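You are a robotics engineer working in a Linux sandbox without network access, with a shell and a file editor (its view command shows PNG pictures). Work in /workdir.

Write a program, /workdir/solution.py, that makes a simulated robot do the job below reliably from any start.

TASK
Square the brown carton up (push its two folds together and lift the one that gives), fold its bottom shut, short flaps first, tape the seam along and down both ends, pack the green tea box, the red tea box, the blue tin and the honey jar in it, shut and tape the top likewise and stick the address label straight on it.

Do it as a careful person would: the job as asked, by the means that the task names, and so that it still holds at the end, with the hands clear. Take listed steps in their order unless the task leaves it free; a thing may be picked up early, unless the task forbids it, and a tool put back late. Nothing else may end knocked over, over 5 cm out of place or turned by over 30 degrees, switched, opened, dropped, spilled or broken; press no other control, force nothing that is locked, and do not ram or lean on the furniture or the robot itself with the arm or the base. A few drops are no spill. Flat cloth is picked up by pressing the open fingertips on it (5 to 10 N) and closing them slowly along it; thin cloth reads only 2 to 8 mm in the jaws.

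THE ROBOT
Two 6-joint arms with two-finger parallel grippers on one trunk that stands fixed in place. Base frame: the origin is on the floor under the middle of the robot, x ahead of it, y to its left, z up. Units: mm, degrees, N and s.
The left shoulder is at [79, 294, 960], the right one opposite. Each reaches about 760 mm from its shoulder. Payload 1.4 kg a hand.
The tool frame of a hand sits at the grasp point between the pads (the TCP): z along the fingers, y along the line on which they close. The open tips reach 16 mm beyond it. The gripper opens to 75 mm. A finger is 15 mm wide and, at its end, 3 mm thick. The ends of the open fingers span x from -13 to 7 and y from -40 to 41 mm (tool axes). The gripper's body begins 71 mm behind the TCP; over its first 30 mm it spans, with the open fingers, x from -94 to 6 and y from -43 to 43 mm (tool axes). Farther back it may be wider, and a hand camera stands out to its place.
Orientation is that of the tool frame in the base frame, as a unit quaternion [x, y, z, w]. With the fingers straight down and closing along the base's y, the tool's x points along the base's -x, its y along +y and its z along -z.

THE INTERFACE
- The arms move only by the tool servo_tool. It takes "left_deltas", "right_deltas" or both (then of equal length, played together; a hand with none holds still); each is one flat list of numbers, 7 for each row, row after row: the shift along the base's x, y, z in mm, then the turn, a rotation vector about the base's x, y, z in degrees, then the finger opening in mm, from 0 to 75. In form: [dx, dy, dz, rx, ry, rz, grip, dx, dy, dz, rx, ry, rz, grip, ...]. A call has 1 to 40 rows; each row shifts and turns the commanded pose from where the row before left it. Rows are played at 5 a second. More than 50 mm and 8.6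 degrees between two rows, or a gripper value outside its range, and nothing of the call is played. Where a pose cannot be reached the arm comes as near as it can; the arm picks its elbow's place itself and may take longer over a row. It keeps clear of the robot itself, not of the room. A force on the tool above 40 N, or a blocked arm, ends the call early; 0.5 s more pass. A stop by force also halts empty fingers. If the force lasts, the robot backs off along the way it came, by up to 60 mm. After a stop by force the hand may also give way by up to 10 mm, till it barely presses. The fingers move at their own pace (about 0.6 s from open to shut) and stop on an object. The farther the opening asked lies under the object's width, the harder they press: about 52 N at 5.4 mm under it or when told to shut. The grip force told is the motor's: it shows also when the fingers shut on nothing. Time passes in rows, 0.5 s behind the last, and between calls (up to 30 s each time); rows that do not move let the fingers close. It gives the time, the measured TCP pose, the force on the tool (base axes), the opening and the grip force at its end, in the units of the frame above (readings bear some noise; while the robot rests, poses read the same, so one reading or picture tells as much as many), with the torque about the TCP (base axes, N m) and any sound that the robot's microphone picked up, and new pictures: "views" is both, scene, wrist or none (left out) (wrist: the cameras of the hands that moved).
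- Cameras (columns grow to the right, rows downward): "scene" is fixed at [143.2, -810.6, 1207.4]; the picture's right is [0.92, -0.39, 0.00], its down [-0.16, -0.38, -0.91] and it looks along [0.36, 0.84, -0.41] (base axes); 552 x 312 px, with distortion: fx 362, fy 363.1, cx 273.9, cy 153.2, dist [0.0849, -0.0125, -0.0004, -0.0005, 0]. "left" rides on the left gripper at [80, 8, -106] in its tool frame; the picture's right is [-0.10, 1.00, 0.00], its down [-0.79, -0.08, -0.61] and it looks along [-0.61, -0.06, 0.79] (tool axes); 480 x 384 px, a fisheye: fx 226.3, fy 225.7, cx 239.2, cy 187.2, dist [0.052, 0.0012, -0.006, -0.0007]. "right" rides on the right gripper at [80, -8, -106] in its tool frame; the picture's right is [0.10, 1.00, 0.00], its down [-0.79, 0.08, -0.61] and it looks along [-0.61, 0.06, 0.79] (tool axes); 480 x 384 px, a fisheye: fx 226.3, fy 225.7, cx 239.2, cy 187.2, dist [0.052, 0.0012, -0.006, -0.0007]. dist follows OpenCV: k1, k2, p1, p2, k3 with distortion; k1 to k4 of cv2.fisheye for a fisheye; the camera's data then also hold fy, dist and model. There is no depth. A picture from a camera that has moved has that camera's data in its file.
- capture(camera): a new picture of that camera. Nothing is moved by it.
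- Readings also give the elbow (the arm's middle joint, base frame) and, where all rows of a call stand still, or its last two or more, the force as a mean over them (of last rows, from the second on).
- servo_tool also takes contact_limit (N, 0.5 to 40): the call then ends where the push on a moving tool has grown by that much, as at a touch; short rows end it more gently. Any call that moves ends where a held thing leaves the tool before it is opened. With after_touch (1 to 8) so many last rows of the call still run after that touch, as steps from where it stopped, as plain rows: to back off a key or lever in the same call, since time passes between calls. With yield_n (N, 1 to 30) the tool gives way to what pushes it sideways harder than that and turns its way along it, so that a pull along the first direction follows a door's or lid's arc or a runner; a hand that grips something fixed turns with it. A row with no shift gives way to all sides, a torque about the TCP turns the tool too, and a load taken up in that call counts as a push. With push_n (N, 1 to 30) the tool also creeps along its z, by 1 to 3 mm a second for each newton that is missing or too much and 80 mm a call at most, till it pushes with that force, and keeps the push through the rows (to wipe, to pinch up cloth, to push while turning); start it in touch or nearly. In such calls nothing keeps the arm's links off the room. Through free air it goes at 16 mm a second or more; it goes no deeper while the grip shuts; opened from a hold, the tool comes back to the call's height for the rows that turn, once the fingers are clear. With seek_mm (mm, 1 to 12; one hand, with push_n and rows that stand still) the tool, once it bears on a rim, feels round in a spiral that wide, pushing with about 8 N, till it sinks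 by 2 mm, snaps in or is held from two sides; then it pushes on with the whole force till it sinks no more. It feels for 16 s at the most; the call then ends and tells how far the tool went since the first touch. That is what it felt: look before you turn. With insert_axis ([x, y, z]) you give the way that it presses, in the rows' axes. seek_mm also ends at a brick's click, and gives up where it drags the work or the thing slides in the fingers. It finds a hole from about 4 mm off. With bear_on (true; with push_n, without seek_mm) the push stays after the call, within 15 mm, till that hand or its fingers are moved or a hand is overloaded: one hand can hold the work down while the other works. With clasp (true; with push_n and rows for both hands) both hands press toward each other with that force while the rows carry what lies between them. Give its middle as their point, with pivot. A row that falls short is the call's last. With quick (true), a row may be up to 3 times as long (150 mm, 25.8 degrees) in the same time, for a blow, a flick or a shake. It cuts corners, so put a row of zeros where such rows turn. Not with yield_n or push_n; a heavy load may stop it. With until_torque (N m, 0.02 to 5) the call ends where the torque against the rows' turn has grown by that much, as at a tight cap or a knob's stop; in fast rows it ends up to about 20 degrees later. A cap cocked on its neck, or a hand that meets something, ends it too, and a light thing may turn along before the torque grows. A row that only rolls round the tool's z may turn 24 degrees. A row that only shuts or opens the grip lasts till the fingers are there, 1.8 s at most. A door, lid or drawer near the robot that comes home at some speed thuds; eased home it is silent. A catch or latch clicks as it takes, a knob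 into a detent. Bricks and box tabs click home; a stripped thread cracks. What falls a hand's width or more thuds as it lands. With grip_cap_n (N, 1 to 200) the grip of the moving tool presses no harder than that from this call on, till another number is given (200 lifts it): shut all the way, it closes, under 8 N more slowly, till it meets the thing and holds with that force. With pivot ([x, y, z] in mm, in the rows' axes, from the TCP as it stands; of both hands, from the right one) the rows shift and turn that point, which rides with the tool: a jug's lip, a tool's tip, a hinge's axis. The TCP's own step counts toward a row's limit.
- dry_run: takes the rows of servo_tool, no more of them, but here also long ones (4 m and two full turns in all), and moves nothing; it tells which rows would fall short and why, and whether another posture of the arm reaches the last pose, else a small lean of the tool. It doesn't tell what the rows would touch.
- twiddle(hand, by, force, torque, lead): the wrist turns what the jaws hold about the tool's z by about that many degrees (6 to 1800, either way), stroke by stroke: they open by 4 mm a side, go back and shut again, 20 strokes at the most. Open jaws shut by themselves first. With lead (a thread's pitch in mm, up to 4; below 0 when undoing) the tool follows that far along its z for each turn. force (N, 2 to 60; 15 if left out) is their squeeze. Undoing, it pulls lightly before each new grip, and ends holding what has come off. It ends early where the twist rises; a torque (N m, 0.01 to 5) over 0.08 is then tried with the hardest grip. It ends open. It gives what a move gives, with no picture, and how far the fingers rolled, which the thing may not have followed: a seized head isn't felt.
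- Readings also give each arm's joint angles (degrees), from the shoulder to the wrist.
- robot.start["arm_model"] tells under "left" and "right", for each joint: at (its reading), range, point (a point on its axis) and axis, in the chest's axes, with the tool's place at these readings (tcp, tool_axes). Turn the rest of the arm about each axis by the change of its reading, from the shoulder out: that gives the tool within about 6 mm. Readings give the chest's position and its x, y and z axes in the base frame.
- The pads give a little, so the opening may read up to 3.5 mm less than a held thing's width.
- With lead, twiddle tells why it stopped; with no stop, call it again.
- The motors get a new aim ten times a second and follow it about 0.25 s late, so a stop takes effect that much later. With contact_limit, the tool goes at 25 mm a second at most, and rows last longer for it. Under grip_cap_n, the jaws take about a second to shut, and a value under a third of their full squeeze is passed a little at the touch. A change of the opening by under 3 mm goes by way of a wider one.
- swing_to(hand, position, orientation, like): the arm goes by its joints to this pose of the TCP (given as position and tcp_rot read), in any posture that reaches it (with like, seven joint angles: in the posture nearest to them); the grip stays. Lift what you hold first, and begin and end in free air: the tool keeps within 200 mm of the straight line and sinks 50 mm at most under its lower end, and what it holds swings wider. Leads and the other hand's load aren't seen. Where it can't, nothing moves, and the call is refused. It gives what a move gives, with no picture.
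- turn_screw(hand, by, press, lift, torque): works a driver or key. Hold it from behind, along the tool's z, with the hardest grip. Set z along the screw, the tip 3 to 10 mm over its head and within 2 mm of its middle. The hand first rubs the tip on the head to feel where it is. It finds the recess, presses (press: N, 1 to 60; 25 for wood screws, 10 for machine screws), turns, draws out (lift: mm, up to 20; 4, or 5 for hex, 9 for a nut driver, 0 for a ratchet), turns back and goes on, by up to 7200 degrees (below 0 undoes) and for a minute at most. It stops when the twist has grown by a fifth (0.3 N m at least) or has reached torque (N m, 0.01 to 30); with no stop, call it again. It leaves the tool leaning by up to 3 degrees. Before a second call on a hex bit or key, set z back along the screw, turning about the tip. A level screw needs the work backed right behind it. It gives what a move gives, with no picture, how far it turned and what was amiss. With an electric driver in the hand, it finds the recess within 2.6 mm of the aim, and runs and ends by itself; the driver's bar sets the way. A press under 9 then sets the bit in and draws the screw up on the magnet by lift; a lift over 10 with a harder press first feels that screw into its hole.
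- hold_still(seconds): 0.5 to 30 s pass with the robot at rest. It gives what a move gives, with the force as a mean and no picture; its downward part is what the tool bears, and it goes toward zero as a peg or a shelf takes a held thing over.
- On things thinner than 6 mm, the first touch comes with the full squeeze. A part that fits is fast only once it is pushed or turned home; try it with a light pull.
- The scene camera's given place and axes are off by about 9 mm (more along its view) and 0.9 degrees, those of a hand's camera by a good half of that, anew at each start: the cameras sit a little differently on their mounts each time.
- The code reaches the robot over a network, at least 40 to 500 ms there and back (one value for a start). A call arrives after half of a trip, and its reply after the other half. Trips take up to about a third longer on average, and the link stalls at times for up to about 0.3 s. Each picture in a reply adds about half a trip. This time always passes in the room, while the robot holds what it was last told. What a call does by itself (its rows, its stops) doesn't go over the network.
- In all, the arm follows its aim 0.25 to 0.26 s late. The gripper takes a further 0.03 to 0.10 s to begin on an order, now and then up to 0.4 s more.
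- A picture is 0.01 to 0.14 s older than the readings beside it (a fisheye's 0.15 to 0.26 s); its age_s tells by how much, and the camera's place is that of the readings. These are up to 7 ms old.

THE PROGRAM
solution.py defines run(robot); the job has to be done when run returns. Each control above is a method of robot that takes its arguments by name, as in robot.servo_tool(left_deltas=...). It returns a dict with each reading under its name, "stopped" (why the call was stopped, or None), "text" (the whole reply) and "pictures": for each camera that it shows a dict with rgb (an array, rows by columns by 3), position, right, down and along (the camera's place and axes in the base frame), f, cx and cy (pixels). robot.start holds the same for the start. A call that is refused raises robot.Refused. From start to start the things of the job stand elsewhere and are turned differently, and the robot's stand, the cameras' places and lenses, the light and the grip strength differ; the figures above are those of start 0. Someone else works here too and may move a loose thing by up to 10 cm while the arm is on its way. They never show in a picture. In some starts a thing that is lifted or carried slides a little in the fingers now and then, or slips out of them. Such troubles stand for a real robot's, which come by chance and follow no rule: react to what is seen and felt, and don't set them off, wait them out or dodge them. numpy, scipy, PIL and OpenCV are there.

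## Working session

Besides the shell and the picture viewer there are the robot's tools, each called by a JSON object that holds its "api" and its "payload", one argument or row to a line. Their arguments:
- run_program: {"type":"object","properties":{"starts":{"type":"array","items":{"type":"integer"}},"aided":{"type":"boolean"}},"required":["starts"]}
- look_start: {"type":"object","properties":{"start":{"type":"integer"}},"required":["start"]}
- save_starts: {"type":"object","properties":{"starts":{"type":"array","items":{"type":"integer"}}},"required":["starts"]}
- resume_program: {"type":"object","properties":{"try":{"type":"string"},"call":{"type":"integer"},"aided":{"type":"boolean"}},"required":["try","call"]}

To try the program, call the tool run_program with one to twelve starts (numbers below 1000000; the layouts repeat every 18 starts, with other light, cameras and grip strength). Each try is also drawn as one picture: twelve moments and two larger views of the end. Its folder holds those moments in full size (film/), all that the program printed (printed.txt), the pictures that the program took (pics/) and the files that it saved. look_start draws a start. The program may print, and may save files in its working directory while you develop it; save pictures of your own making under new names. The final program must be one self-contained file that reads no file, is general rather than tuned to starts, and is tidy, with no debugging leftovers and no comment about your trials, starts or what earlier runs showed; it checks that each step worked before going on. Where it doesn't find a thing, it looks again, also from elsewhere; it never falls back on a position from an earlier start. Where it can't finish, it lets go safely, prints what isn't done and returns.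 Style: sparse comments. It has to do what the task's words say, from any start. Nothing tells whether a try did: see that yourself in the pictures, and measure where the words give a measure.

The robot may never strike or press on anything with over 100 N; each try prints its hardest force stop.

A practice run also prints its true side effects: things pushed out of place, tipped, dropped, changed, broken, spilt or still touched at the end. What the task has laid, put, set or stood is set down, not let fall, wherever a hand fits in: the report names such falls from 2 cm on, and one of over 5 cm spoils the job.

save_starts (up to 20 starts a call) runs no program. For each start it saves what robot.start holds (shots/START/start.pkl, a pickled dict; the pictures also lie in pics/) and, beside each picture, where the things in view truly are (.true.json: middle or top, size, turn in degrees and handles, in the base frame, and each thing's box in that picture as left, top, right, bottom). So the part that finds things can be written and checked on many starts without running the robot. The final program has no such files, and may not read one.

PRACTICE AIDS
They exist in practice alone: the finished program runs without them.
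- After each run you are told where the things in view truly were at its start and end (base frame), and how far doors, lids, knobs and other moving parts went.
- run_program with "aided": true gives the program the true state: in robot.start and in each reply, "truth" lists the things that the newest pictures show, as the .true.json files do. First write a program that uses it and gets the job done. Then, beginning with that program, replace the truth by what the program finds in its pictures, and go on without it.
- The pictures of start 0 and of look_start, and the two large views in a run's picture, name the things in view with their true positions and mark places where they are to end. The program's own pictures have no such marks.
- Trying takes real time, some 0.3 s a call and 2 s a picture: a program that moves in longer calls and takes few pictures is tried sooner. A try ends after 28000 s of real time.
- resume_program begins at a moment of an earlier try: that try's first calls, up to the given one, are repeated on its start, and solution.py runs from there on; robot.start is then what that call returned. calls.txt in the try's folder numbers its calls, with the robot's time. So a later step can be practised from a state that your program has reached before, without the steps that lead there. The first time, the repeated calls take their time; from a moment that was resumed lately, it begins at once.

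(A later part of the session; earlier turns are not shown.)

```bash
cd /workdir && cat src/job.py src/main.py && cat fin mk sum
```

```text
class Job(Packer):
    """Takes the steps in order and tries again what goes wrong."""

    @property
    def troubles(self):
        return Failed, self.robot.Refused

    @property
    def wielding(self):
        return self.rest is not None and 'tape gun' not in self.things

    def upend(self):
        if self.carton.roll:
            self.roll()

    def turn_over(self):
        if not self.carton.closed:
            if not self.carton.roll:
                self.roll()
            self.things['carton'] = self.carton.reversed()
        self.upend()
        self.align(True)

    def steps(self):
        return ([('find the things', self.survey), ('square the carton', self.square), ('stand it on end', self.upend),
                 ('shut the bottom', self.shut), ('tape the bottom', self.seal), ('turn the carton over', self.turn_over)]
                + [(f'pack the {name}', lambda name=name: self.stow(name)) for name in GOODS]
                + [('shut the top', self.shut), ('tape the top', self.seal), ('stick the label on', self.label),
                   ('put the tape gun back', self.tidy)])

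    def let_go(self):
        """Frees both hands, puts down what they hold and takes the arms clear."""
        if self.load:
            self.put_back()
        for h in HANDS:
            with suppress(*self.troubles):
                self.move(12.0, **{h: self.q[h]})
            if self.grip[h] == 0.0 and self.now[h + '_opening'] > 1.0 and not self.arm[h].weight:
                self.jaws(h, min(75.0, self.now[h + '_opening'] + 22.0), grip_cap_n=200.0)
            with suppress(*self.troubles):
                self.withdraw(h, back=35.0)
        with suppress(*self.troubles):
            self.park('left')
        if self.wielding:
            self.leave_gun()
        self.park('right', 'left')

    def attempt(self, step):
        for tries_left in (2, 1, 0):
            try:
                if tries_left < 2 and self.edge is not None:
                    self.reinspect()
                return step()
            except self.troubles:
                self.trouble(sys.exc_info()[1])
                for _ in range(3):
                    with suppress(*self.troubles):
                        self.let_go()
                        break
                if not tries_left or self.load or self.wielding:
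                    raise


def run(robot):
    job = Job(robot)
    steps = job.steps()
    for k, (_, step) in enumerate(steps):
        try:
            job.attempt(step)
        except (Unfinished, *job.troubles) as trouble:
            with suppress(*job.troubles):
                job.tidy()
                steps.pop()
            print(f'Stopped: {trouble}. Not done:', ', '.join(name for name, _ in steps[k:]))
            return
    print('The carton is packed, taped and labelled.')
#!/bin/bash
cd /workdir; cat src/{kin,body,shape,cam,rig,find,carton,tape,pack,job,main}.py | grep -vE "^ *self\.(show|trouble)\(" > ${1:-solution.py}; python3 -c "import ast,sys; ast.parse(open('${1:-solution.py}').read())"; wc -l ${1:-solution.py}
#!/bin/bash
# mk RES UPTO [file]
cd /workdir; (cat src/{kin,body,shape,cam,rig,find,carton,tape,pack,job,dev}.py; echo "RES, UPTO = $1, $2"; cat ${3:-go.py}) > solution.py; python3 -m py_compile solution.py; date +%T
#!/bin/bash
# sum [run] : troubles of each start of a run
cd /workdir; r=${1:-$(ls runs | tail -1 | cut -c1-3)}; date +%T
for d in $(ls -dv runs/${r}_*); do echo "${d#runs/} $(grep == $d/out.txt | tail -1 | cut -d' ' -f1-4)"; grep -E "${2:-TROUBLE|EXC|MOVED|SLID|^#[0-9]+ \[}" $d/out.txt | grep -v "'heard: snap'" | sed 's/out of reach, approached as far as the arm can: row [0-9]*//' | cut -c1-${W:-210} | head -${H:-6}; done
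```

```bash
cd /workdir && cat src/rig.py
```

```text
class Failed(Exception):
    """A step did not work and may be tried again."""


class Unfinished(Exception):
    """A step cannot be made good."""


FRICTION = np.array([0.13, 0.35, 0.25, 0.2, 0.2, 0.25])
ATTITUDES = np.array([turn(Z, az) @ turn(Y, 180.0 - lean) @ turn(Z, roll)
                      for lean in range(0, 91, 10)
                      for az in np.linspace(0, 360, max(1, int(34 * sd(lean))), endpoint=False)
                      for roll in range(0, 360, 20)])
POINTING = pose(R=ATTITUDES) @ pose(-TIP)


def other(hand):
    return HANDS[hand == 'left']


def short(value, wanted):
    return np.maximum(0.0, 1.0 - value / wanted)


def strain(margin):
    return 3.0 * short(margin, 9.0) ** 2 + 0.2 * short(margin, 30.0) + 3.0 * np.clip(-margin, 0.0, 3.0)


def squeeze(room):
    return 3.0 * short(room, 1.0) ** 2 + 0.2 * short(room, 2.0)


class Stance:
    """How a hand is held in a work frame. Called, it gives the joint angles that put a force on the frame's origin."""

    def __init__(self, rig, hand, grip, cost, G, spin=np.zeros(3)):
        self.rig, self.hand, self.grip, self.cost, self.G, self.spin = rig, hand, grip, cost, G, spin
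        self.arm, self.point = rig.arm[hand], inv(G)[:3, 3]

    def __call__(self, frame, force=(0, 0, 0), share=0.0, back=0.0):
        G = pose(R=from_rotvec((np.clip(share, 0, 1) - 0.5) * self.spin)) @ self.G @ pose(-back * Z)
        return self.rig.reach(self.hand, frame @ G, force, self.point)

    def shapes(self, marks):
        return [(self.arm.balls(self.arm.solve(T @ pose(R=from_rotvec(t * self.spin)) @ self.G)[0], self.grip), self.arm.radii)
                for t, (T, _, _) in zip(np.linspace(-0.5, 0.5, len(marks)), marks)]

    def lag(self, frame):
        """How far the hand stays behind the frame, with what the gears give unread."""
        q, aim = self.rig.q[self.hand], self.rig.aim[self.hand]
        return frame[:3, 3] - at(self.arm.tool(q + 0.1 * (q - aim)), self.point)

    def lack(self, frame, *ways):
        """The further force each way which would make up for the lag in these ways."""
        give = np.radians(self.arm.give(self.rig.q[self.hand], ways, self.point))
        return np.linalg.solve(1100.0 * give * STIFFNESS @ give.T + np.eye(len(ways)), ways @ self.lag(frame)).squeeze()

    def approach(self, far, near=None):
        self.rig.travel(self.hand, far, self.grip)
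        self.rig.settle(**{self.hand: far if near is None else near})


class Rig:
    """Moves both arms along joint paths."""

    def __init__(self, robot):
        self.robot = robot
        self.arm = {h: Arm(h) for h in HANDS}
        self.take(robot.start)
        self.sent = dict(self.q)
        self.aim = dict(self.q)
        self.bias = {h: np.zeros(6) for h in HANDS}
        self.drag = {h: np.zeros(6) for h in HANDS}
        self.grip = {h: 75.0 for h in HANDS}
        self.dice = np.random.default_rng(0)

    def take(self, reply):
        self.now = reply
        self.q = {h: np.delete(reply[h + '_joint angles'], 2) for h in HANDS}

    def boxes(self, *without):
        return [STAND, MAST, TOP]

    def tool(self, h):
        return self.arm[h].tool(self.q[h])

    def shape(self, h, q=None):
        return self.arm[h].balls(self.q[h] if q is None else q, self.grip[h]), self.arm[h].radii

    def reach(self, h, T, force=(0, 0, 0), point=(0, 0, 0)):
        arm = self.arm[h]
        q, margin = arm.solve(T)
        if margin < -1.5:
            raise Failed(f'the {h} arm cannot reach {T[:3, 3].round()}')
        give = arm.give(q, force, point)
        return q + give / max(1.0, arm.stretch(q, give + arm.give(q, arm.weight * Z, arm.centre))) - arm.sag(q)

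    def move(self, step=20.0, grip=None, rest=0, **options):
        """Takes each named hand through its joint angles or poses; with both, they pass their points together."""
        paths = {h: options.pop(h) for h in HANDS if h in options}
        paths = {h: [self.aim[h]] + [p if np.ndim(p) == 1 else self.reach(h, p)
                                     for p in (path if isinstance(path, list) else [path])] for h, path in paths.items()}
        for h in paths:
            self.grip[h] = float(self.grip[h] if grip is None else grip.get(h, self.grip[h]) if isinstance(grip, dict) else grip)
        rows = []
        for k in range(1, max(map(len, paths.values()))):
            legs = {h: (p[min(k - 1, len(p) - 1)], p[min(k, len(p) - 1)]) for h, p in paths.items()}
            count = 1
            for h, (a, b) in legs.items():
                T = chain(h, np.linspace(a, b, 9))[0]
                way = np.linalg.norm(np.diff(T[:, :3, 3], axis=0), axis=1).max() / step
                spin = np.linalg.norm(rotvec(T[1:, :3, :3] @ np.swapaxes(T[:-1, :3, :3], 1, 2)), axis=1).max() / 6.5
                count = max(count, int(np.ceil(8 * max(way, spin))), int(np.ceil(np.abs(b - a).max() / 8)))
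            rows += [{h: a + (b - a) * (i + 1) / count for h, (a, b) in legs.items()} for i in range(count)]
        rows += rows[-1:] * rest
        views = options.pop('views', 'none')
        for k in range(0, len(rows), 40):
            self.play(rows[k:k + 40], dict(options, views=views if k + 40 >= len(rows) else 'none'))

    def play(self, rows, options):
        for h in rows[0]:
            arm, deltas = self.arm[h], []
            for row in rows:
                self.drag[h] = np.clip(self.drag[h] + 3.0 * (row[h] - self.aim[h]), -FRICTION, FRICTION)
                q = row[h] + self.bias[h] + self.drag[h] + arm.give(row[h], arm.weight * Z, arm.centre)
                q = np.clip(q, LOW, HIGH)
                A, B = chain(h, self.sent[h])[0], chain(h, q)[0]
                deltas += [*(B[:3, 3] - A[:3, 3]), *rotvec(B[:3, :3] @ A[:3, :3].T), self.grip[h]]
                self.aim[h], self.sent[h] = row[h], q
            options[h + '_deltas'] = [float(d) for d in deltas]
        self.take(self.robot.servo_tool(**options))
        if self.now['stopped'] or 'out of reach' in self.now['text']:
            for h in HANDS:
                self.relax(h)
            raise Failed('a move was cut short')

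    def relax(self, h):
        """Aims the arm at where it is."""
        self.aim[h] = self.sent[h] = self.q[h]
        T = chain(h, self.q[h])[0]
        with suppress(self.robot.Refused):
            self.take(self.robot.swing_to(hand=h, position=T[:3, 3].tolist(), orientation=Rot.from_matrix(T[:3, :3]).as_quat().tolist()))

    def wait(self, seconds):
        self.take(self.robot.hold_still(seconds=seconds))

    def jaws(self, h, grip, **options):
        self.move(grip=grip, rest=2, **{h: self.aim[h]}, **options)
        return self.now[h + '_opening']

    def pinches(self, h):
        return 1.0 < self.now[h + '_opening'] < 16.0

    def holds(self, h):
        return self.now[h + '_opening'] > 16.0

    def withdraw(self, *hands, back=30.0):
        """Takes the force off the hands and draws them back along their fingers."""
        self.move(12.0, **{h: [self.q[h], self.tool(h) @ pose(-back * Z)] for h in hands})

    def settle(self, rounds=2, **goals):
        """Trims the aim in free air until the hands are where they should be."""
        goals = {h: g if np.ndim(g) == 1 else self.reach(h, g) for h, g in goals.items()}
        if any(np.abs(q - self.aim[h]).max() > 1e-6 for h, q in goals.items()):
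            self.move(step=12.0, **goals)
        for _ in range(rounds):
            off = {h: q for h, q in goals.items()
                   if np.linalg.norm((self.arm[h].tool(q) - self.tool(h))[:3, 3]) > 1.2}
            for h, q in off.items():
                self.bias[h] = np.clip(self.bias[h] + q - self.q[h], -2.5, 2.5)
                self.aim[h] = self.q[h]
            if off:
                self.move(**off)

    def route(self, h, goal, grip):
        arm, start, rest, boxes = self.arm[h], self.aim[h], self.shape(other(h)), self.boxes()
        room = lambda q: np.minimum(arm.clearance(q, grip, boxes, other=rest, wanted=16.0), arm.outreach(q) / 30.0 - 2.0)
        ends = room(np.array([start, goal]))
        weights = np.array([1.0, 1.0, 0.8, 0.5, 0.4, 0.2])

        def fault(nodes, spacing):
            along = np.concatenate([[0], np.cumsum(np.linalg.norm(np.diff(nodes, axis=0) * weights, axis=1) + 1e-6)])
            s = np.linspace(0, along[-1], int(along[-1] / spacing) + 3)
            q = np.column_stack([np.interp(s, along, column) for column in nodes.T])
            wanted = np.minimum(1.5, np.minimum(ends[0] + 0.08 * s, ends[1] + 0.08 * (along[-1] - s)) - 0.15)
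            return max(0.0, ((wanted - room(q)) / np.maximum(wanted, 0.5)).max()), along[-1]

        best = np.linspace(start, goal, 4)
        bad, length = fault(best, 1.2)
        for k in range(900 * (bad > 0)):
            nodes = best.copy() if k % 4 else np.linspace(start, goal, 4)
            noise = self.dice.normal(size=(2, 6)) * self.dice.integers(0, 2, (2, 1)) + self.dice.normal(size=6) * (k % 3 == 0)
            nodes[1:3] = np.clip(nodes[1:3] + noise * self.dice.choice([2.0, 5.0, 12.0]) / np.sqrt(weights), LOW + 3, HIGH - 3)
            rough = fault(nodes, 8.0)
            if 200 * rough[0] + rough[1] < 200 * bad + length:
                fine = fault(nodes, 1.2)
                if 200 * fine[0] + fine[1] < 200 * bad + length:
                    best, (bad, length) = nodes, fine
            if bad == 0 and k > 60:
                break
        if bad > 0.8:
            raise Failed(f'the {h} arm finds no free way')
        return list(best[1:])

    def travel(self, h, goal, grip=None, **options):
        goal = goal if np.ndim(goal) == 1 else self.reach(h, goal)
        grip = self.grip[h] if grip is None else grip
        if grip < self.grip[h] - 8.0:
            self.move(grip=grip, **{h: self.aim[h]})
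        self.move(**{h: self.route(h, goal, grip)}, **{'step': 32.0, **options}, grip=grip)

    def stance(self, h, marks, grip, choices=POINTING, liking=lambda R: 0.0, rivals=None, swing=False, without=('carton',)):
        """The best of the choices (tool poses in a work frame) for passing marks of (frame, force, touched boxes).

        With swing, the tool may be turned about the frame's origin, and go on turning on the way.
        """
        arm, boxes = self.arm[h], self.boxes(*without)

        def costs(G, spin, keep):
            cost = liking(G[:, :3, :3]) + (np.linalg.norm(spin, axis=1) / 120.0) ** 2
            solved, margins, point = [], [], inv(G)[:, :3, 3]
            for t, (T, force, _) in zip(np.linspace(-0.5, 0.5, len(marks)), marks):
                q, margin = arm.solve(T @ pose(R=from_rotvec(t * spin)) @ G)
                aimed = q + arm.give(q, force, point) if np.any(force) and len(G) < 1000 else q
                margins.append(np.minimum(margin, np.minimum(aimed - LOW, HIGH - aimed).min(-1) + 2))
                solved.append((q, aimed))
            cost += strain(np.min(margins, 0)) + 20.0 * np.any(np.abs(np.diff([q for q, _ in solved], axis=0)) > 130, axis=(0, 2))
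            cost += 20.0 * np.maximum(0.0, np.max([arm.stretch(q, aimed - q) for q, aimed in solved], 0) - 0.9) ** 2
            order = np.argsort(cost)[:keep]
            room = np.full(len(order), 9.0)
            for k in np.roll(np.arange(len(marks)), 1):
                (q, aimed), rival = solved[k], rivals and rivals[min(k, len(rivals) - 1)]
                room = np.minimum(room, arm.clearance(q[order], grip, boxes, marks[k][2], rival))
                room = np.minimum(room, arm.leeway(aimed[order], grip))
                if aimed is not q and rival:
                    room = np.minimum(room, arm.clearance(aimed[order], grip, [], other=rival) + 1.0)
                total = cost[order] + squeeze(room)
                alive = np.argsort(total)[:max(40, len(order) // 3)]
                order, room, total = order[alive], room[alive], total[alive]
            return total[:8], G[order[:8]], spin[order[:8]]

        cost, G, spin = costs(choices, np.zeros((len(choices), 3)), 1200)
        for spread in (8.0, 6.0, 5.0, 4.0, 2.0) * swing:
            noise = self.dice.normal(size=(2, 15 * len(G), 3)) * spread
            noise[:, :len(G)] = 0
            cost, G, spin = costs(pose(R=from_rotvec(noise[0])) @ np.tile(G, (15, 1, 1)), np.tile(spin, (15, 1)) + 2 * noise[1], 120)
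        return Stance(self, h, grip, cost[0], G[0], spin[0])

    def vantage(self, h, target, distance=280.0, towards=Z):
        """Joint angles from which the hand's camera has the target in the clear part of its picture."""
        arm = self.arm[h]
        sights = pose(target, ATTITUDES[ATTITUDES[:, 2, 2] < -0.4])
        spans = np.array([0.7, 0.85, 1.0, 1.2])
        eyes = np.concatenate([sights @ pose(-distance * span * Z) for span in spans])
        q, margin = arm.solve(eyes @ spun(X, -21.0) @ inv(LENS[h]))
        cost = (4.0 * (1.0 + eyes[:, :3, 2] @ unit(towards)) + np.repeat(np.abs(spans - 1.0), len(sights))
                + 5.0 * short(margin, 6.0) + np.abs(q - self.aim[h]).max(1) / 250.0)
        order = np.argsort(cost)[:1500]
        room = arm.clearance(q[order], self.grip[h], self.boxes(), other=self.shape(other(h)), wanted=18.0)
        return q[order[np.argmin(cost[order] + 12.0 * short(room, 2.0))]]
```

```bash
cd /workdir && cat src/carton.py
```

```text
def tips(attitudes, point=TIP):
    return pose(R=np.array(attitudes)) @ pose(-np.asarray(point, float))


def best(plans, enough=-np.inf):
    """What goes with the least cost, or with the first that is low enough."""
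    least = np.inf, None
    for plan in plans:
        least = min(least, plan, key=lambda p: p[0])
        if least[0] < enough:
            break
    return least[1]


def lifted(T, height):
    return pose(height * Z) @ T


PINS = tips([turn(Y, -lean) @ turn(X, tilt) @ axes(-Z, -X) for tilt in (27, 31, 35) for lean in range(10, 35, 6)])
HOOKS = tips([axes([-sd(28), lean, -cd(28)], -Y) for lean in (0, -0.15, 0.15, -0.3, 0.3)], TIP - 39 * Y)
FORKS = {h: tips([turn(X, roll) @ axes(s * X, Y) @ turn(Y, lean) for roll in range(0, 360, 15) for lean in range(-50, 41, 5)])
         for h, s in SIDE.items()}
PINCHES = {s: pose(R=np.array([turn(Y, s * lean) @ axes(-Z, c * X) for lean in range(0, 115, 5) for c in (1, -1)])) for s in (1, -1)}
BITES = np.array([pose(x * X, turn(Y, lean) @ axes(-Z, c * X)) @ pose(-6 * Z)
                  for x in range(-80, 81, 20) for lean in range(-100, 101, 5) for c in (1, -1)])
STRIP = np.array([-20.0, -125.0, 4.0])
PINNING = np.array([0.0, 2.0, -7.5])
SKEWS = (2.1, 12, 25, 40, 55, 72, 90)
FOOT = grid((-75, 75), (-42, 42), [0])
BENCH = np.array([412.0, -170.0, -54.0])


def ground(carton):
    """Frame on the table under the middle of the lying carton's front wall."""
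    return pose([*at(carton.T, carton.wall(FRONT)[:3, 3])[:2], TABLE], turn(Z, carton.state[3]))


def on_fold(skew):
    """Where the hooked fingertip is as the right fold rises, and its force, in the ground frame."""
    risen = min(1.0, skew / 30.0)
    out, up = np.array([cd(skew), 0, sd(skew)]), np.array([-sd(skew), 0, cd(skew)])
    return pose([110, -102, 5 * risen - 2] + (150 - 10 * risen) * out - 4 * risen * up), 2.5 * risen * up - 5 * (1 - risen) * X


def on_flap(carton, k, angle, off=0.0, aside=0.0):
    """A frame with the carton's axes on the outside of a short flap, and the way into the flap."""
    H = carton.T @ carton.hinge(k, angle)
    return pose(at(H, [0, 4.5 + off, 59]) + aside * carton.T[:3, 1], carton.T[:3, :3]), -H[:3, 1]


class Folder(Finder):
    """Squares, moves and folds the carton."""

    bound, jammed = (), False

    def inspect(self, *guesses, flaps=3.0):
        spread = [12.0, 12.0, 2.0, 5.0, 4.0] + [flaps] * 4 + [2.0] * 4
        self.review([*(guesses or [self.carton]), *self.bound], HANDS, spread, 0.55, 380.0)
        self.bound = ()
        return self.carton

    def spot(self, wish, shapes, foot, probes=(), sway=(120.0, 120.0, 25.0)):
        """An x, y and heading near those wished that leaves the shapes clear, the foot on the table and the
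        probes of (hand, tool poses to choose from, opening, force) within reach; all are given for x, y and heading 0."""
        P = np.vstack([at(T, prism.rim[::2]) for shape in shapes for T, prism in shape.parts()])
        boxes, best = self.boxes(shapes[0].name, 'table'), wish
        for scale in (1.2, 0.3, 0.08):
            tried = best + grid(*[np.linspace(-scale, scale, n) for n in (9, 9, 7)]) * sway
            M = pose(tried * [1, 1, 0], turn(Z, tried[:, 2]))
            put = lambda points: points @ np.swapaxes(M[:, :3, :3], 1, 2) + M[:, None, :3, 3]
            cost = (((tried - wish) / sway) ** 2).sum(1) + squeeze((put(foot)[..., 0].min(1) - self.edge - 8.0) / 12.0)
            cost += sum(squeeze(gaps(put(P), [b]).min(1) / 15.0) for b in boxes)
            for h, T, grip, force in probes:
                arm = self.arm[h]
                q, margin = arm.solve(M[:, None] @ T)
                aimed = q + arm.give(q, M[:, None, :3, :3] @ force, TIP)
                room = np.minimum(arm.clearance(q, grip, boxes), arm.leeway(aimed, grip))
                cost += (strain(margin) + squeeze(room)).min(1)
            best = tried[cost.argmin()]
        return best

    def clasp(self, stages, frame, force, choices, grips, liking):
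        """Plans pressing the carton between both hands through the stages; gives the cost and the deed."""
        stances = {}
        for h in HANDS:
            marks = [(frame(h, c, 0.0), SIDE[h] * force * c.T[:3, 0], c.boxes() + [TOP]) for c in stages]
            for k in (0, -1):
                marks[k] = frame(h, stages[k], 18.0), 0 * Z, marks[k][2]
            stances[h] = self.stance(h, marks, grips[h], choices[h], lambda R: liking(h, R), swing=not grips[h],
                                     without=('carton', 'table'))

        def aims(h, k, off=0.0, push=0.0):
            return stances[h](frame(h, stages[k], off), SIDE[h] * push * stages[k].T[:3, 0], k / last)

        def deed():
            for h in HANDS:
                stances[h].approach(aims(h, 0, 22.0), aims(h, 0, 13.0))
            self.move(4.0, **{h: [aims(h, 0, 9.0), aims(h, 0), aims(h, 0, push=force)] for h in HANDS})
            self.bound = [stages[-1]]
            self.move(10.0, **{h: [aims(h, k, push=force) for k in range(1, len(stages))] for h in HANDS})
            self.move(6.0, **{h: [aims(h, last, off) for off in (0.0, 9.0, 22.0)] for h in HANDS})
            self.things['carton'], self.bound = stages[-1], [stages[0]]
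            self.inspect()

        last = len(stages) - 1
        return sum(s.cost for s in stances.values()) + self.brushing(stages[2:-2]), deed

    def stages(self, place, lift):
        stages = [self.carton.placed(*p) for p in np.linspace(self.carton.place, place, 5)[[0, *range(5), 4]]]
        for stage in stages[1:-1]:
            stage.state[2] += lift
        return stages

    def slides(self, place):
        """Ways of sliding the flat carton by its two folds."""
        for v in (-100, -50, 0, 50):
            def frame(h, carton, off, v=v):
                risen = carton.state[2] - self.carton.placed(*place).state[2]
                return ground(carton) @ pose([75 - SIDE[h] * (189 + min(off, 9.0)), v, 2 * max(off, 9.0) - 18 + risen])
            yield self.clasp(self.stages(place, 6.0), frame, 3.0, dict.fromkeys(HANDS, POINTING), dict.fromkeys(HANDS, 0),
                             lambda h, R: 3 * (1 + R[:, 2, 2]) + 0.5 * np.abs(R[:, 0, 0]) + abs(v) / 500)

    def rolls(self, place):
        """Ways of rolling the carton by its end walls; one hand's spread fingers turn it."""
        for driver in HANDS:
            def frame(h, carton, off, driver=driver):
                T = carton.T @ pose([-SIDE[h] * (116.5 + off), 0, 12 if carton.closed else -12])
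                return T if h == driver else pose(T[:3, 3], turn(Z, carton.state[3]))
            yield self.clasp(self.stages(place, 18.0), frame, 4.5, {h: FORKS[h] if h == driver else POINTING for h in HANDS},
                             {h: 70 * (h == driver) for h in HANDS}, lambda h, R: 1 - SIDE[h] * R[:, 0, 2])

    def lead(self, stages, dwell=0, **flaps):
        """Plans leading the carton through the stages by a flap in each named hand; gives the cost and the deed."""
        def frame(h, carton, off=0.0):
            return carton.T @ carton.hinge(flaps[h]) @ pose(65 * Z, turn(X, min(0.0, 75.0 - carton.roll))) @ pose(off * Z)

        stances, rivals, ends = {}, [self.shape('right', PARK)], (stages[0], stages[-1])
        for h, k in flaps.items():
            marks = [(frame(h, c, 32.0 * (c in ends)), 0 * Z, c.boxes()) for c in stages]
            choices = BITES[np.abs(BITES[:, 0, 3]) < (WIDTH, LENGTH)[k % 2] / 2 - 20]
            stances[h] = self.stance(h, marks, 32, choices, lambda R: 0.4 * (1 + R[:, 2, 2]), rivals=rivals)
            rivals = stances[h].shapes(marks)

        def deed():
            self.park(*set(HANDS) - set(flaps))
            for h, stance in stances.items():
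                stance.approach(stance(frame(h, stages[0], 36.0)))
            self.move(8.0, **{h: stance(frame(h, stages[0])) for h, stance in stances.items()})
            self.move(4.0, 0.0, 3, **{h: stance(blend(*[frame(h, c) for c in stages[:2]], 0.4)) for h, stance in stances.items()})
            self.bound = [stages[-1]]
            for legs, rest in ((stages[1:2], 0), (stages[2:5], dwell), (stages[5:], 0)):
                if not all(map(self.pinches, flaps)):
                    raise Failed('a flap is not in the hand')
                self.move(9.0, rest=rest, **{h: [stance(frame(h, c)) for c in legs] for h, stance in stances.items()})
            self.show('lead %.1f' % self.now['left_opening'], [])
            self.move(grip=26.0, rest=2, **{h: self.aim[h] for h in flaps})
            self.move(10.0, **{h: stance(frame(h, stages[-1], 40.0)) for h, stance in stances.items()})
            self.things['carton'], self.bound = stages[-1], [stages[0]]
            self.reinspect()

        return sum(s.cost for s in stances.values()) + self.brushing(stages[2:-2]), deed

    def brushing(self, stages):
        """The cost of a thing's coming near others on its way."""
        P = np.vstack([at(T, prism.rim) for stage in stages for T, prism in stage.parts()])
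        return squeeze(gaps(P, self.boxes(stages[0].name, 'table')).min() / 10.0)

    def make_room(self):
        """Slides the flat carton to where it can be opened."""
        flat = self.carton.placed(0, 0, 0, 90.0)
        F = ground(flat)
        probes = [('left', F @ pose(STRIP) @ PINS[:6], 0, PINNING), ('right', F @ pose(14 * X) @ on_fold(0)[0] @ HOOKS[:3], 75, 0 * Z)]
        goal = self.spot(self.carton.place[:3], [flat, flat.sheared(60), flat.sheared(133)], at(F, [STRIP]), probes)
        for _ in range(3):
            if np.abs((goal - self.carton.place[:3]) * [1.3, 0.8, 2.5]).max() > 10.0:
                best(self.slides([*goal, 90.0]))()

    def pin(self, stance, strip):
        """Sets the left fingertip on the strip by which the lower layer's flap outreaches the upper one's."""
        self.show('att %s' % (100 * stance.G[:3, 2]).round(), [])
        def aims(y, z, force=0.0):
            return stance(strip @ pose([0, y, z], turn(X, 0.7 * min(y, 0.0))), force * strip[:3, :3] @ PINNING)

        felt = lambda: -stance.lag(strip) @ strip[:3, 1:3]
        top = 0.0 if self.carton.state[SKEW] > 25.0 else BOARD + (STRIP[0] + LENGTH / 2) * sd(self.carton.state[SKEW])
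        probing, firm = np.minimum(1.0, np.array([0.62, 0.78]) / stance.arm.stretch(aims(0, 0), aims(0, 0, 1) - aims(0, 0)))
        stance.approach(aims(-10, top + 25), aims(-10, top + 12))
        self.move(6.0, left=[aims(10, top + 12), aims(10, top), aims(10, top, 0.5)])
        self.move(6.0, left=aims(10, felt()[1], probing))
        edge, level, height = 0.0, felt()[1] - min(top, 6.8), 2.0
        self.move(8.0, left=[self.q['left'], aims(10, top + 12)])
        for _ in range(4):
            self.move(8.0, left=[self.q['left'], aims(edge - 10, level + height + 8)])
            self.settle(left=aims(edge - 9, level + height))
            self.move(3.0, left=[aims(edge + 2, level + height), aims(edge + 5, level - 3)])
            self.move(6.0, left=aims(edge, level, probing))
            y, z = felt() - [0, level]
            self.show('pin %.1f %.1f %.1f' % (level, y, z), [])
            if -1.7 < z < 3.2:
                break
            edge, height = (y + 2, height + 1.5) if z < 0.0 else (y - 2, height - 2.0)
        self.move(6.0, left=aims(edge, level, firm))
        return lambda: self.move(8.0, left=[aims(0, level), aims(-9, level + 6), aims(-10, level + 25)])

    def erect(self):
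        """Holds the lower layer at its left, pushes the right fold toward it, lifts that and leans the walls over."""
        carton = self.carton
        F, first = ground(carton), carton.state[SKEW] * (carton.state[SKEW] > 8.0)
        R, strip = F[:3, :3], F @ pose(STRIP)
        marks = [(F @ pose(8 * (a < 90) * X) @ on_fold(a)[0], -2 * R[:, 0], []) for a in (0, 30, 60, 90, 130)]
        hook = self.stance('right', marks, 75, HOOKS, lambda R: np.abs(R[:, 1, 2]), without=('carton', 'table'))
        pin = self.stance('left', [(strip @ pose(-12 * Y, turn(X, -8)), 0 * Z, [TOP]), (strip, R @ PINNING, [TOP])], 0, PINS,
                          lambda R: R[:, 0, 2] ** 2 - 2 * R[:, 1, 2], hook.shapes(marks)[-1:], without=('carton', 'table'))
        self.park('right')
        unpin = self.pin(pin, strip)
        outside, pinned = F @ pose(11 * X) @ on_fold(first)[0], pin.lag(strip)

        def fold(skew):
            return F @ pose((pinned - pin.lag(strip)) @ R[:, 0] * X) @ on_fold(skew)[0]

        arc = lambda skew, share=1.0: hook(fold(skew), share * R @ on_fold(skew)[1])
        hook.approach(hook(outside, back=35.0), hook(outside, back=8.0))
        self.move(5.0, right=[hook(outside), arc(first)])
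        reached = first
        for skew in [a for a in (0, 15, 30, 50, 70, 95, 115, 122, 127, 131) if a >= first]:
            self.move(8.0, right=[arc(a) for a in np.linspace(reached, skew, 2 + int(skew - reached) // 5)[1:]])
            reached, self.things['carton'] = skew, carton.sheared(max(skew, 2.1))
            self.show('arc %d %s %s' % (skew, hook.lag(fold(skew)) @ R, pin.lag(strip) @ R), [])
            if np.linalg.norm(hook.lag(fold(skew))) > (40.0 if 0 < skew < 120 else 16.0):
                break
        if reached > 120:
            self.wait(16.0)
            self.show('held', ['right'], K=F)
            self.move(6.0, right=[arc(a, max(0, a - 100) / 30) for a in range(120, 74, -9)])
        unpin()
        self.withdraw('right')
        self.things['carton'] = carton.sheared(90.0)
        self.inspect(*[carton.sheared(a) for a in sorted(SKEWS, key=lambda a: abs(a - 0.75 * reached))])

    def square(self):
        for _ in range(5):
            if self.carton.state[SKEW] < 8.0:
                self.make_room()
            self.erect()
            if self.carton.state[SKEW] > 78.0:
                return
        raise Failed('the carton does not stay square')

    def bench(self, carton, low=False):
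        """Where the carton is to stand: in line with the left arm, but turned from the stand for low work near it."""
        wish = goal = BENCH
        for _ in range(2):
            goal = self.spot(wish, [carton.placed(0, 0, 0, carton.roll)], FOOT, sway=(60.0, 90.0, 8.0))
            wish = [*BENCH[:2], heading(goal[:2] - [60, 300]) - low * np.clip(0.3 * (BENCH[0] + 5.0 - goal[0]), 0.0, 16.0)]
        return goal

    def roll(self):
        """Rolls the carton a quarter turn away about its length, as far toward its bench as is easy."""
        before, roll = self.carton.place[:3], self.carton.roll - 90.0
        shapes = [self.carton.placed(0, 0, 0, a) for a in (roll, roll + 45.0)]
        bench, plans = self.bench(shapes[0], self.carton.closed) + [0.0, 0.0, 0.3 * roll], []
        for share in (1.0, 0.5, 0.0):
            goal = [*self.spot(before + share * (bench - before), shapes[:1 + bool(roll)], FOOT), roll]
            ways = [self.lead(self.stages(goal, lift), left=BACK) for lift in (18.0, 40.0) if not roll]
            if self.carton.state[5:].max() > 80.0 and all(cost > 1.5 for cost, _ in ways + plans if not roll):
                ways += self.rolls(goal)
            plans += [(cost + 1.5 * (1 - share), deed) for cost, deed in ways]
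        best(plans)()
        if self.carton.roll != roll:
            raise Failed('the carton did not roll over')

    def align(self, low):
        """Brings the standing carton to its bench, with both hands if it has also gone out of square."""
        for _ in range(3):
            goal = self.bench(self.carton, low)
            stages = self.stages([*goal, 0.0], 8.0)
            if abs(self.carton.state[SKEW] - 90.5) > 4.0 and not self.carton.closed:
                for stage, skew in zip(stages[3:], (92.0, 100.0, 92.0, 91.0)):
                    stage.state[SKEW] = skew
                best(self.lead(stages, left=BACK, right=k) for k in (RIGHT, FRONT))()
            elif np.abs((goal - self.carton.place[:3]) * [1, 1, 3]).max() > 16.0:
                best((self.lead(stages, **{h: k}) for h in HANDS for k in (BACK, FRONT)), 1.5)()

    def splay(self):
        """Bends both long flaps outward, out of the way of the short ones."""
        stages = self.stages(self.carton.place, 0.0)
        for stage, angle in zip(stages[2:], (-8.0, -16.0, -22.0, -12.0, -7.0)):
            stage.state[[5 + BACK, 5 + FRONT]] = angle
        best((self.lead(stages, 18, left=a, right=b) for a, b in ((BACK, FRONT), (FRONT, BACK))), 1.5)()
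        self.jammed = False

    def fold_pair(self, last, seconds, **flaps):
        """Folds two facing flaps in at once and holds them; they spring back half way."""
        carton, stances, rivals = self.carton, {}, None
        angle = lambda h, t: carton.state[5 + flaps[h]] * (1 - t) + last * t
        for h in HANDS[::-1]:
            marks = [(T, 3.7 * way, carton.folded({flaps[g]: angle(g, t) for g in HANDS}).boxes())
                     for t in np.linspace(0, 1, 5) for T, way in [on_flap(carton, flaps[h], angle(h, t))]]
            stances[h] = self.stance(h, marks, 0, liking=lambda R: 1 + SIDE[h] * R[:, 0, 0], rivals=rivals, swing=True)
            rivals = stances[h].shapes(marks)

        def aims(h, t, force=0.0, off=0.0):
            T, way = on_flap(carton, flaps[h], angle(h, t), off)
            return stances[h](T, force * way, t)

        for h in HANDS:
            stances[h].approach(aims(h, 0, off=20.0), aims(h, 0, off=8.0))
        force = dict.fromkeys(HANDS, 2.2)
        for t in [*np.linspace(0.08, 1, 8), 1]:
            self.move(8.0, **{h: aims(h, t, force[h]) for h in HANDS})
            for h in HANDS:
                T, way = on_flap(carton, flaps[h], angle(h, t))
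                force[h] = np.clip(force[h] + stances[h].lack(T, way), 0, 7)
                if np.linalg.norm(stances[h].lag(T)) > 30.0:
                    self.jammed = LEFT in flaps.values()
                    raise Failed('a flap does not fold')
        self.show('ends %s' % np.array(list(force.values())))
        self.wait(seconds)
        ends = {h: np.interp(48.0, [angle(h, 0), last], [0, 1]) for h in HANDS}
        self.move(10.0, **{h: [aims(h, 1 - t * (1 - end), force[h] * max(0, 1 - 1.25 * t)) for t in np.linspace(0, 1, 6)]
                           + [aims(h, end, off=20.0)] for h, end in ends.items()})
        self.things['carton'] = carton.folded(dict.fromkeys(flaps.values(), 50.0))

    def brace(self):
        """Sets the left fingertip against the left wall; gives its aim for a force on the carton to be met."""
        T = self.carton.T @ pose([-116.5, 0, 10])
        stance = self.stance('left', [(T, 3 * T[:3, 0], self.carton.boxes())], 0, liking=lambda R: 2 - 2 * R[:, 0, 2])
        stance.approach(stance(T @ pose(-20 * X)), stance(T @ pose(-8 * X)))
        return lambda force: stance(T, 0.8 * max(0.0, -force @ T[:3, 0]) * T[:3, 0])

    def tuck(self, k, last, aside=0.0, swept=(), rival=None, brace=None):
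        """Presses a short flap far in with the right hand and stays there; gives the deed of letting go."""
        carton, first = self.carton, min(self.carton.state[5 + k] - 7.0, 75.0)

        def press(angle, force, off=0.0):
            T, way = on_flap(carton, k, angle, off, aside)
            return T, force * (2.0 * way - Z) / (2.0 - way[2])

        def go(*steps):
            self.move(8.0, right=[aims(*step) for step in steps], **({'left': [brace(press(*step)[1]) for step in steps]} if brace else {}))

        def let_go():
            go(*[(a, force * max(0, a + 40 - last) / 50, 3.0) for a in np.linspace(last, 85, 6)], (75, 0, 25.0))

        marks = [(*press(a, 3.5), [*carton.folded({k: a}).boxes(), *swept]) for a in np.linspace(first, last, 5)]
        marks[0] = (*press(first, 0.0, 15.0), marks[0][2])
        stance = self.stance('right', marks, 0, liking=lambda R: 1 + R[:, 2, 2], swing=True,
                             rivals=[self.shape('left')] * 4 + [rival or self.shape('left')])
        aims = lambda angle, *how: stance(*press(angle, *how), (angle - first) / (last - first))
        stance.approach(aims(first, 0, 15.0), aims(first, 0, 8.0))
        force = 2.5
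        go((first, 0), (first + 15, 1.5))
        for angle in [*np.arange(90, last, 12), last, last]:
            go((angle, force))
            force = np.clip(force + stance.lack(*on_flap(carton, k, angle, 0.0, aside)), 0, 7)
        self.show('deep %.1f' % force, ['right'])
        self.things['carton'] = carton.folded({k: 88.0})
        return let_go

    def twisting(self, k, rival):
        """How to pinch a long flap at its left end, the frames there and the angles through which it can be turned."""
        carton, end = self.carton, 1 if k == FRONT else -1
        frame = lambda angle: carton.T @ carton.hinge(k, angle) @ pose([102 * end, 0, 65])
        rest, plans = [b for i, b in enumerate(carton.boxes()) if i != k], []
        for last in (78, 70, 63):
            angles = np.linspace(carton.state[5 + k], last, 13)
            stance = self.stance('left', [(frame(a), -5 * Z, rest) for a in angles[::3]], 3, PINCHES[end], rivals=[rival])
            plans.append((stance.cost - last / 20, (stance, frame, angles)))
        return best(plans)

    def twist(self, k):
        """Creases a long flap, so that it stays half shut."""
        stance, frame, angles = self.twisting(k, self.shape('right'))
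        carton, last, stance.grip = self.carton, angles[-1], 36.0
        stance.approach(stance(frame(angles[0]), back=45.0))
        self.move(10.0, left=stance(frame(angles[0])))
        held = self.jaws('left', 0.0) > 1.0
        if held:
            self.move(8.0, left=[stance(frame(a), -5 * Z) for a in angles])
            self.wait(8.0)
            self.show('twist %.1f %s' % (self.now['left_opening'], stance.lag(frame(last))), [])
            held = np.linalg.norm(stance.lag(frame(last))) < 25.0
            self.move(8.0, left=[stance(frame(last * (0.6 + 0.08 * force)), -force * Z) for force in (4.5, 3, 1.5, 0)])
            self.things['carton'] = carton.folded({k: 0.58 * last})
        self.jaws('left', 24.0)
        self.withdraw('left', back=45.0)
        if not held:
            raise Failed('a long flap does not fold')

    def shut(self):
        flap = lambda k: self.carton.state[5 + k]
        if self.jammed or (min(flap(LEFT), flap(RIGHT)) < 30.0 and max(flap(FRONT), flap(BACK)) > 3.0):
            self.splay()
        self.align(self.carton.closed)
        if min(flap(LEFT), flap(RIGHT)) < 30.0:
            self.fold_pair(95.0, 0.5, left=LEFT, right=RIGHT)
        for _ in range(3):
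            if flap(LEFT) < 84.0:
                let_go = self.tuck(LEFT, 150.0, brace=self.brace())
                self.wait(9.0)
                let_go()
                self.withdraw('left')
                self.inspect(flaps=8.0)
        self.show('tucked %s' % self.carton.state[4:9], [])
        if flap(FRONT) < 28.0:
            self.park('left')
            stance, frame, angles = self.twisting(FRONT, None)
            rival = tuple(map(np.concatenate, zip(*[self.shape('left', stance(frame(a))) for a in angles[::6]])))
            let_go = self.tuck(RIGHT, 104.0, 22.0, [self.carton.folded({FRONT: a}).boxes()[FRONT] for a in (25, 50, 78)], rival)
            self.twist(FRONT)
            let_go()
        self.park('right')
        self.twist(BACK)
        self.inspect(flaps=8.0)
        if 25.0 < min(flap(FRONT), flap(BACK)) and flap(FRONT) + flap(BACK) < 77.0:
            self.fold_pair(86.0, 8.0, left=BACK, right=FRONT)
            self.inspect(flaps=8.0)
        if min(flap(FRONT), flap(BACK)) < 28.0 or min(flap(LEFT), flap(RIGHT)) < 72.0:
            raise Failed('the flaps do not stay folded')

    def reinspect(self):
        """Looks at the carton when its walls or flaps may have sprung back."""
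        carton = self.carton
        guesses = [carton] + [carton.sheared(a) for a in (SKEWS if carton.roll else (68, 80, 91)) if carton.state[5:].max() < 45.0]
        return self.inspect(*guesses, carton.folded({k: min(48.0, carton.state[5 + k]) for k in (FRONT, BACK)}), flaps=8.0)
```

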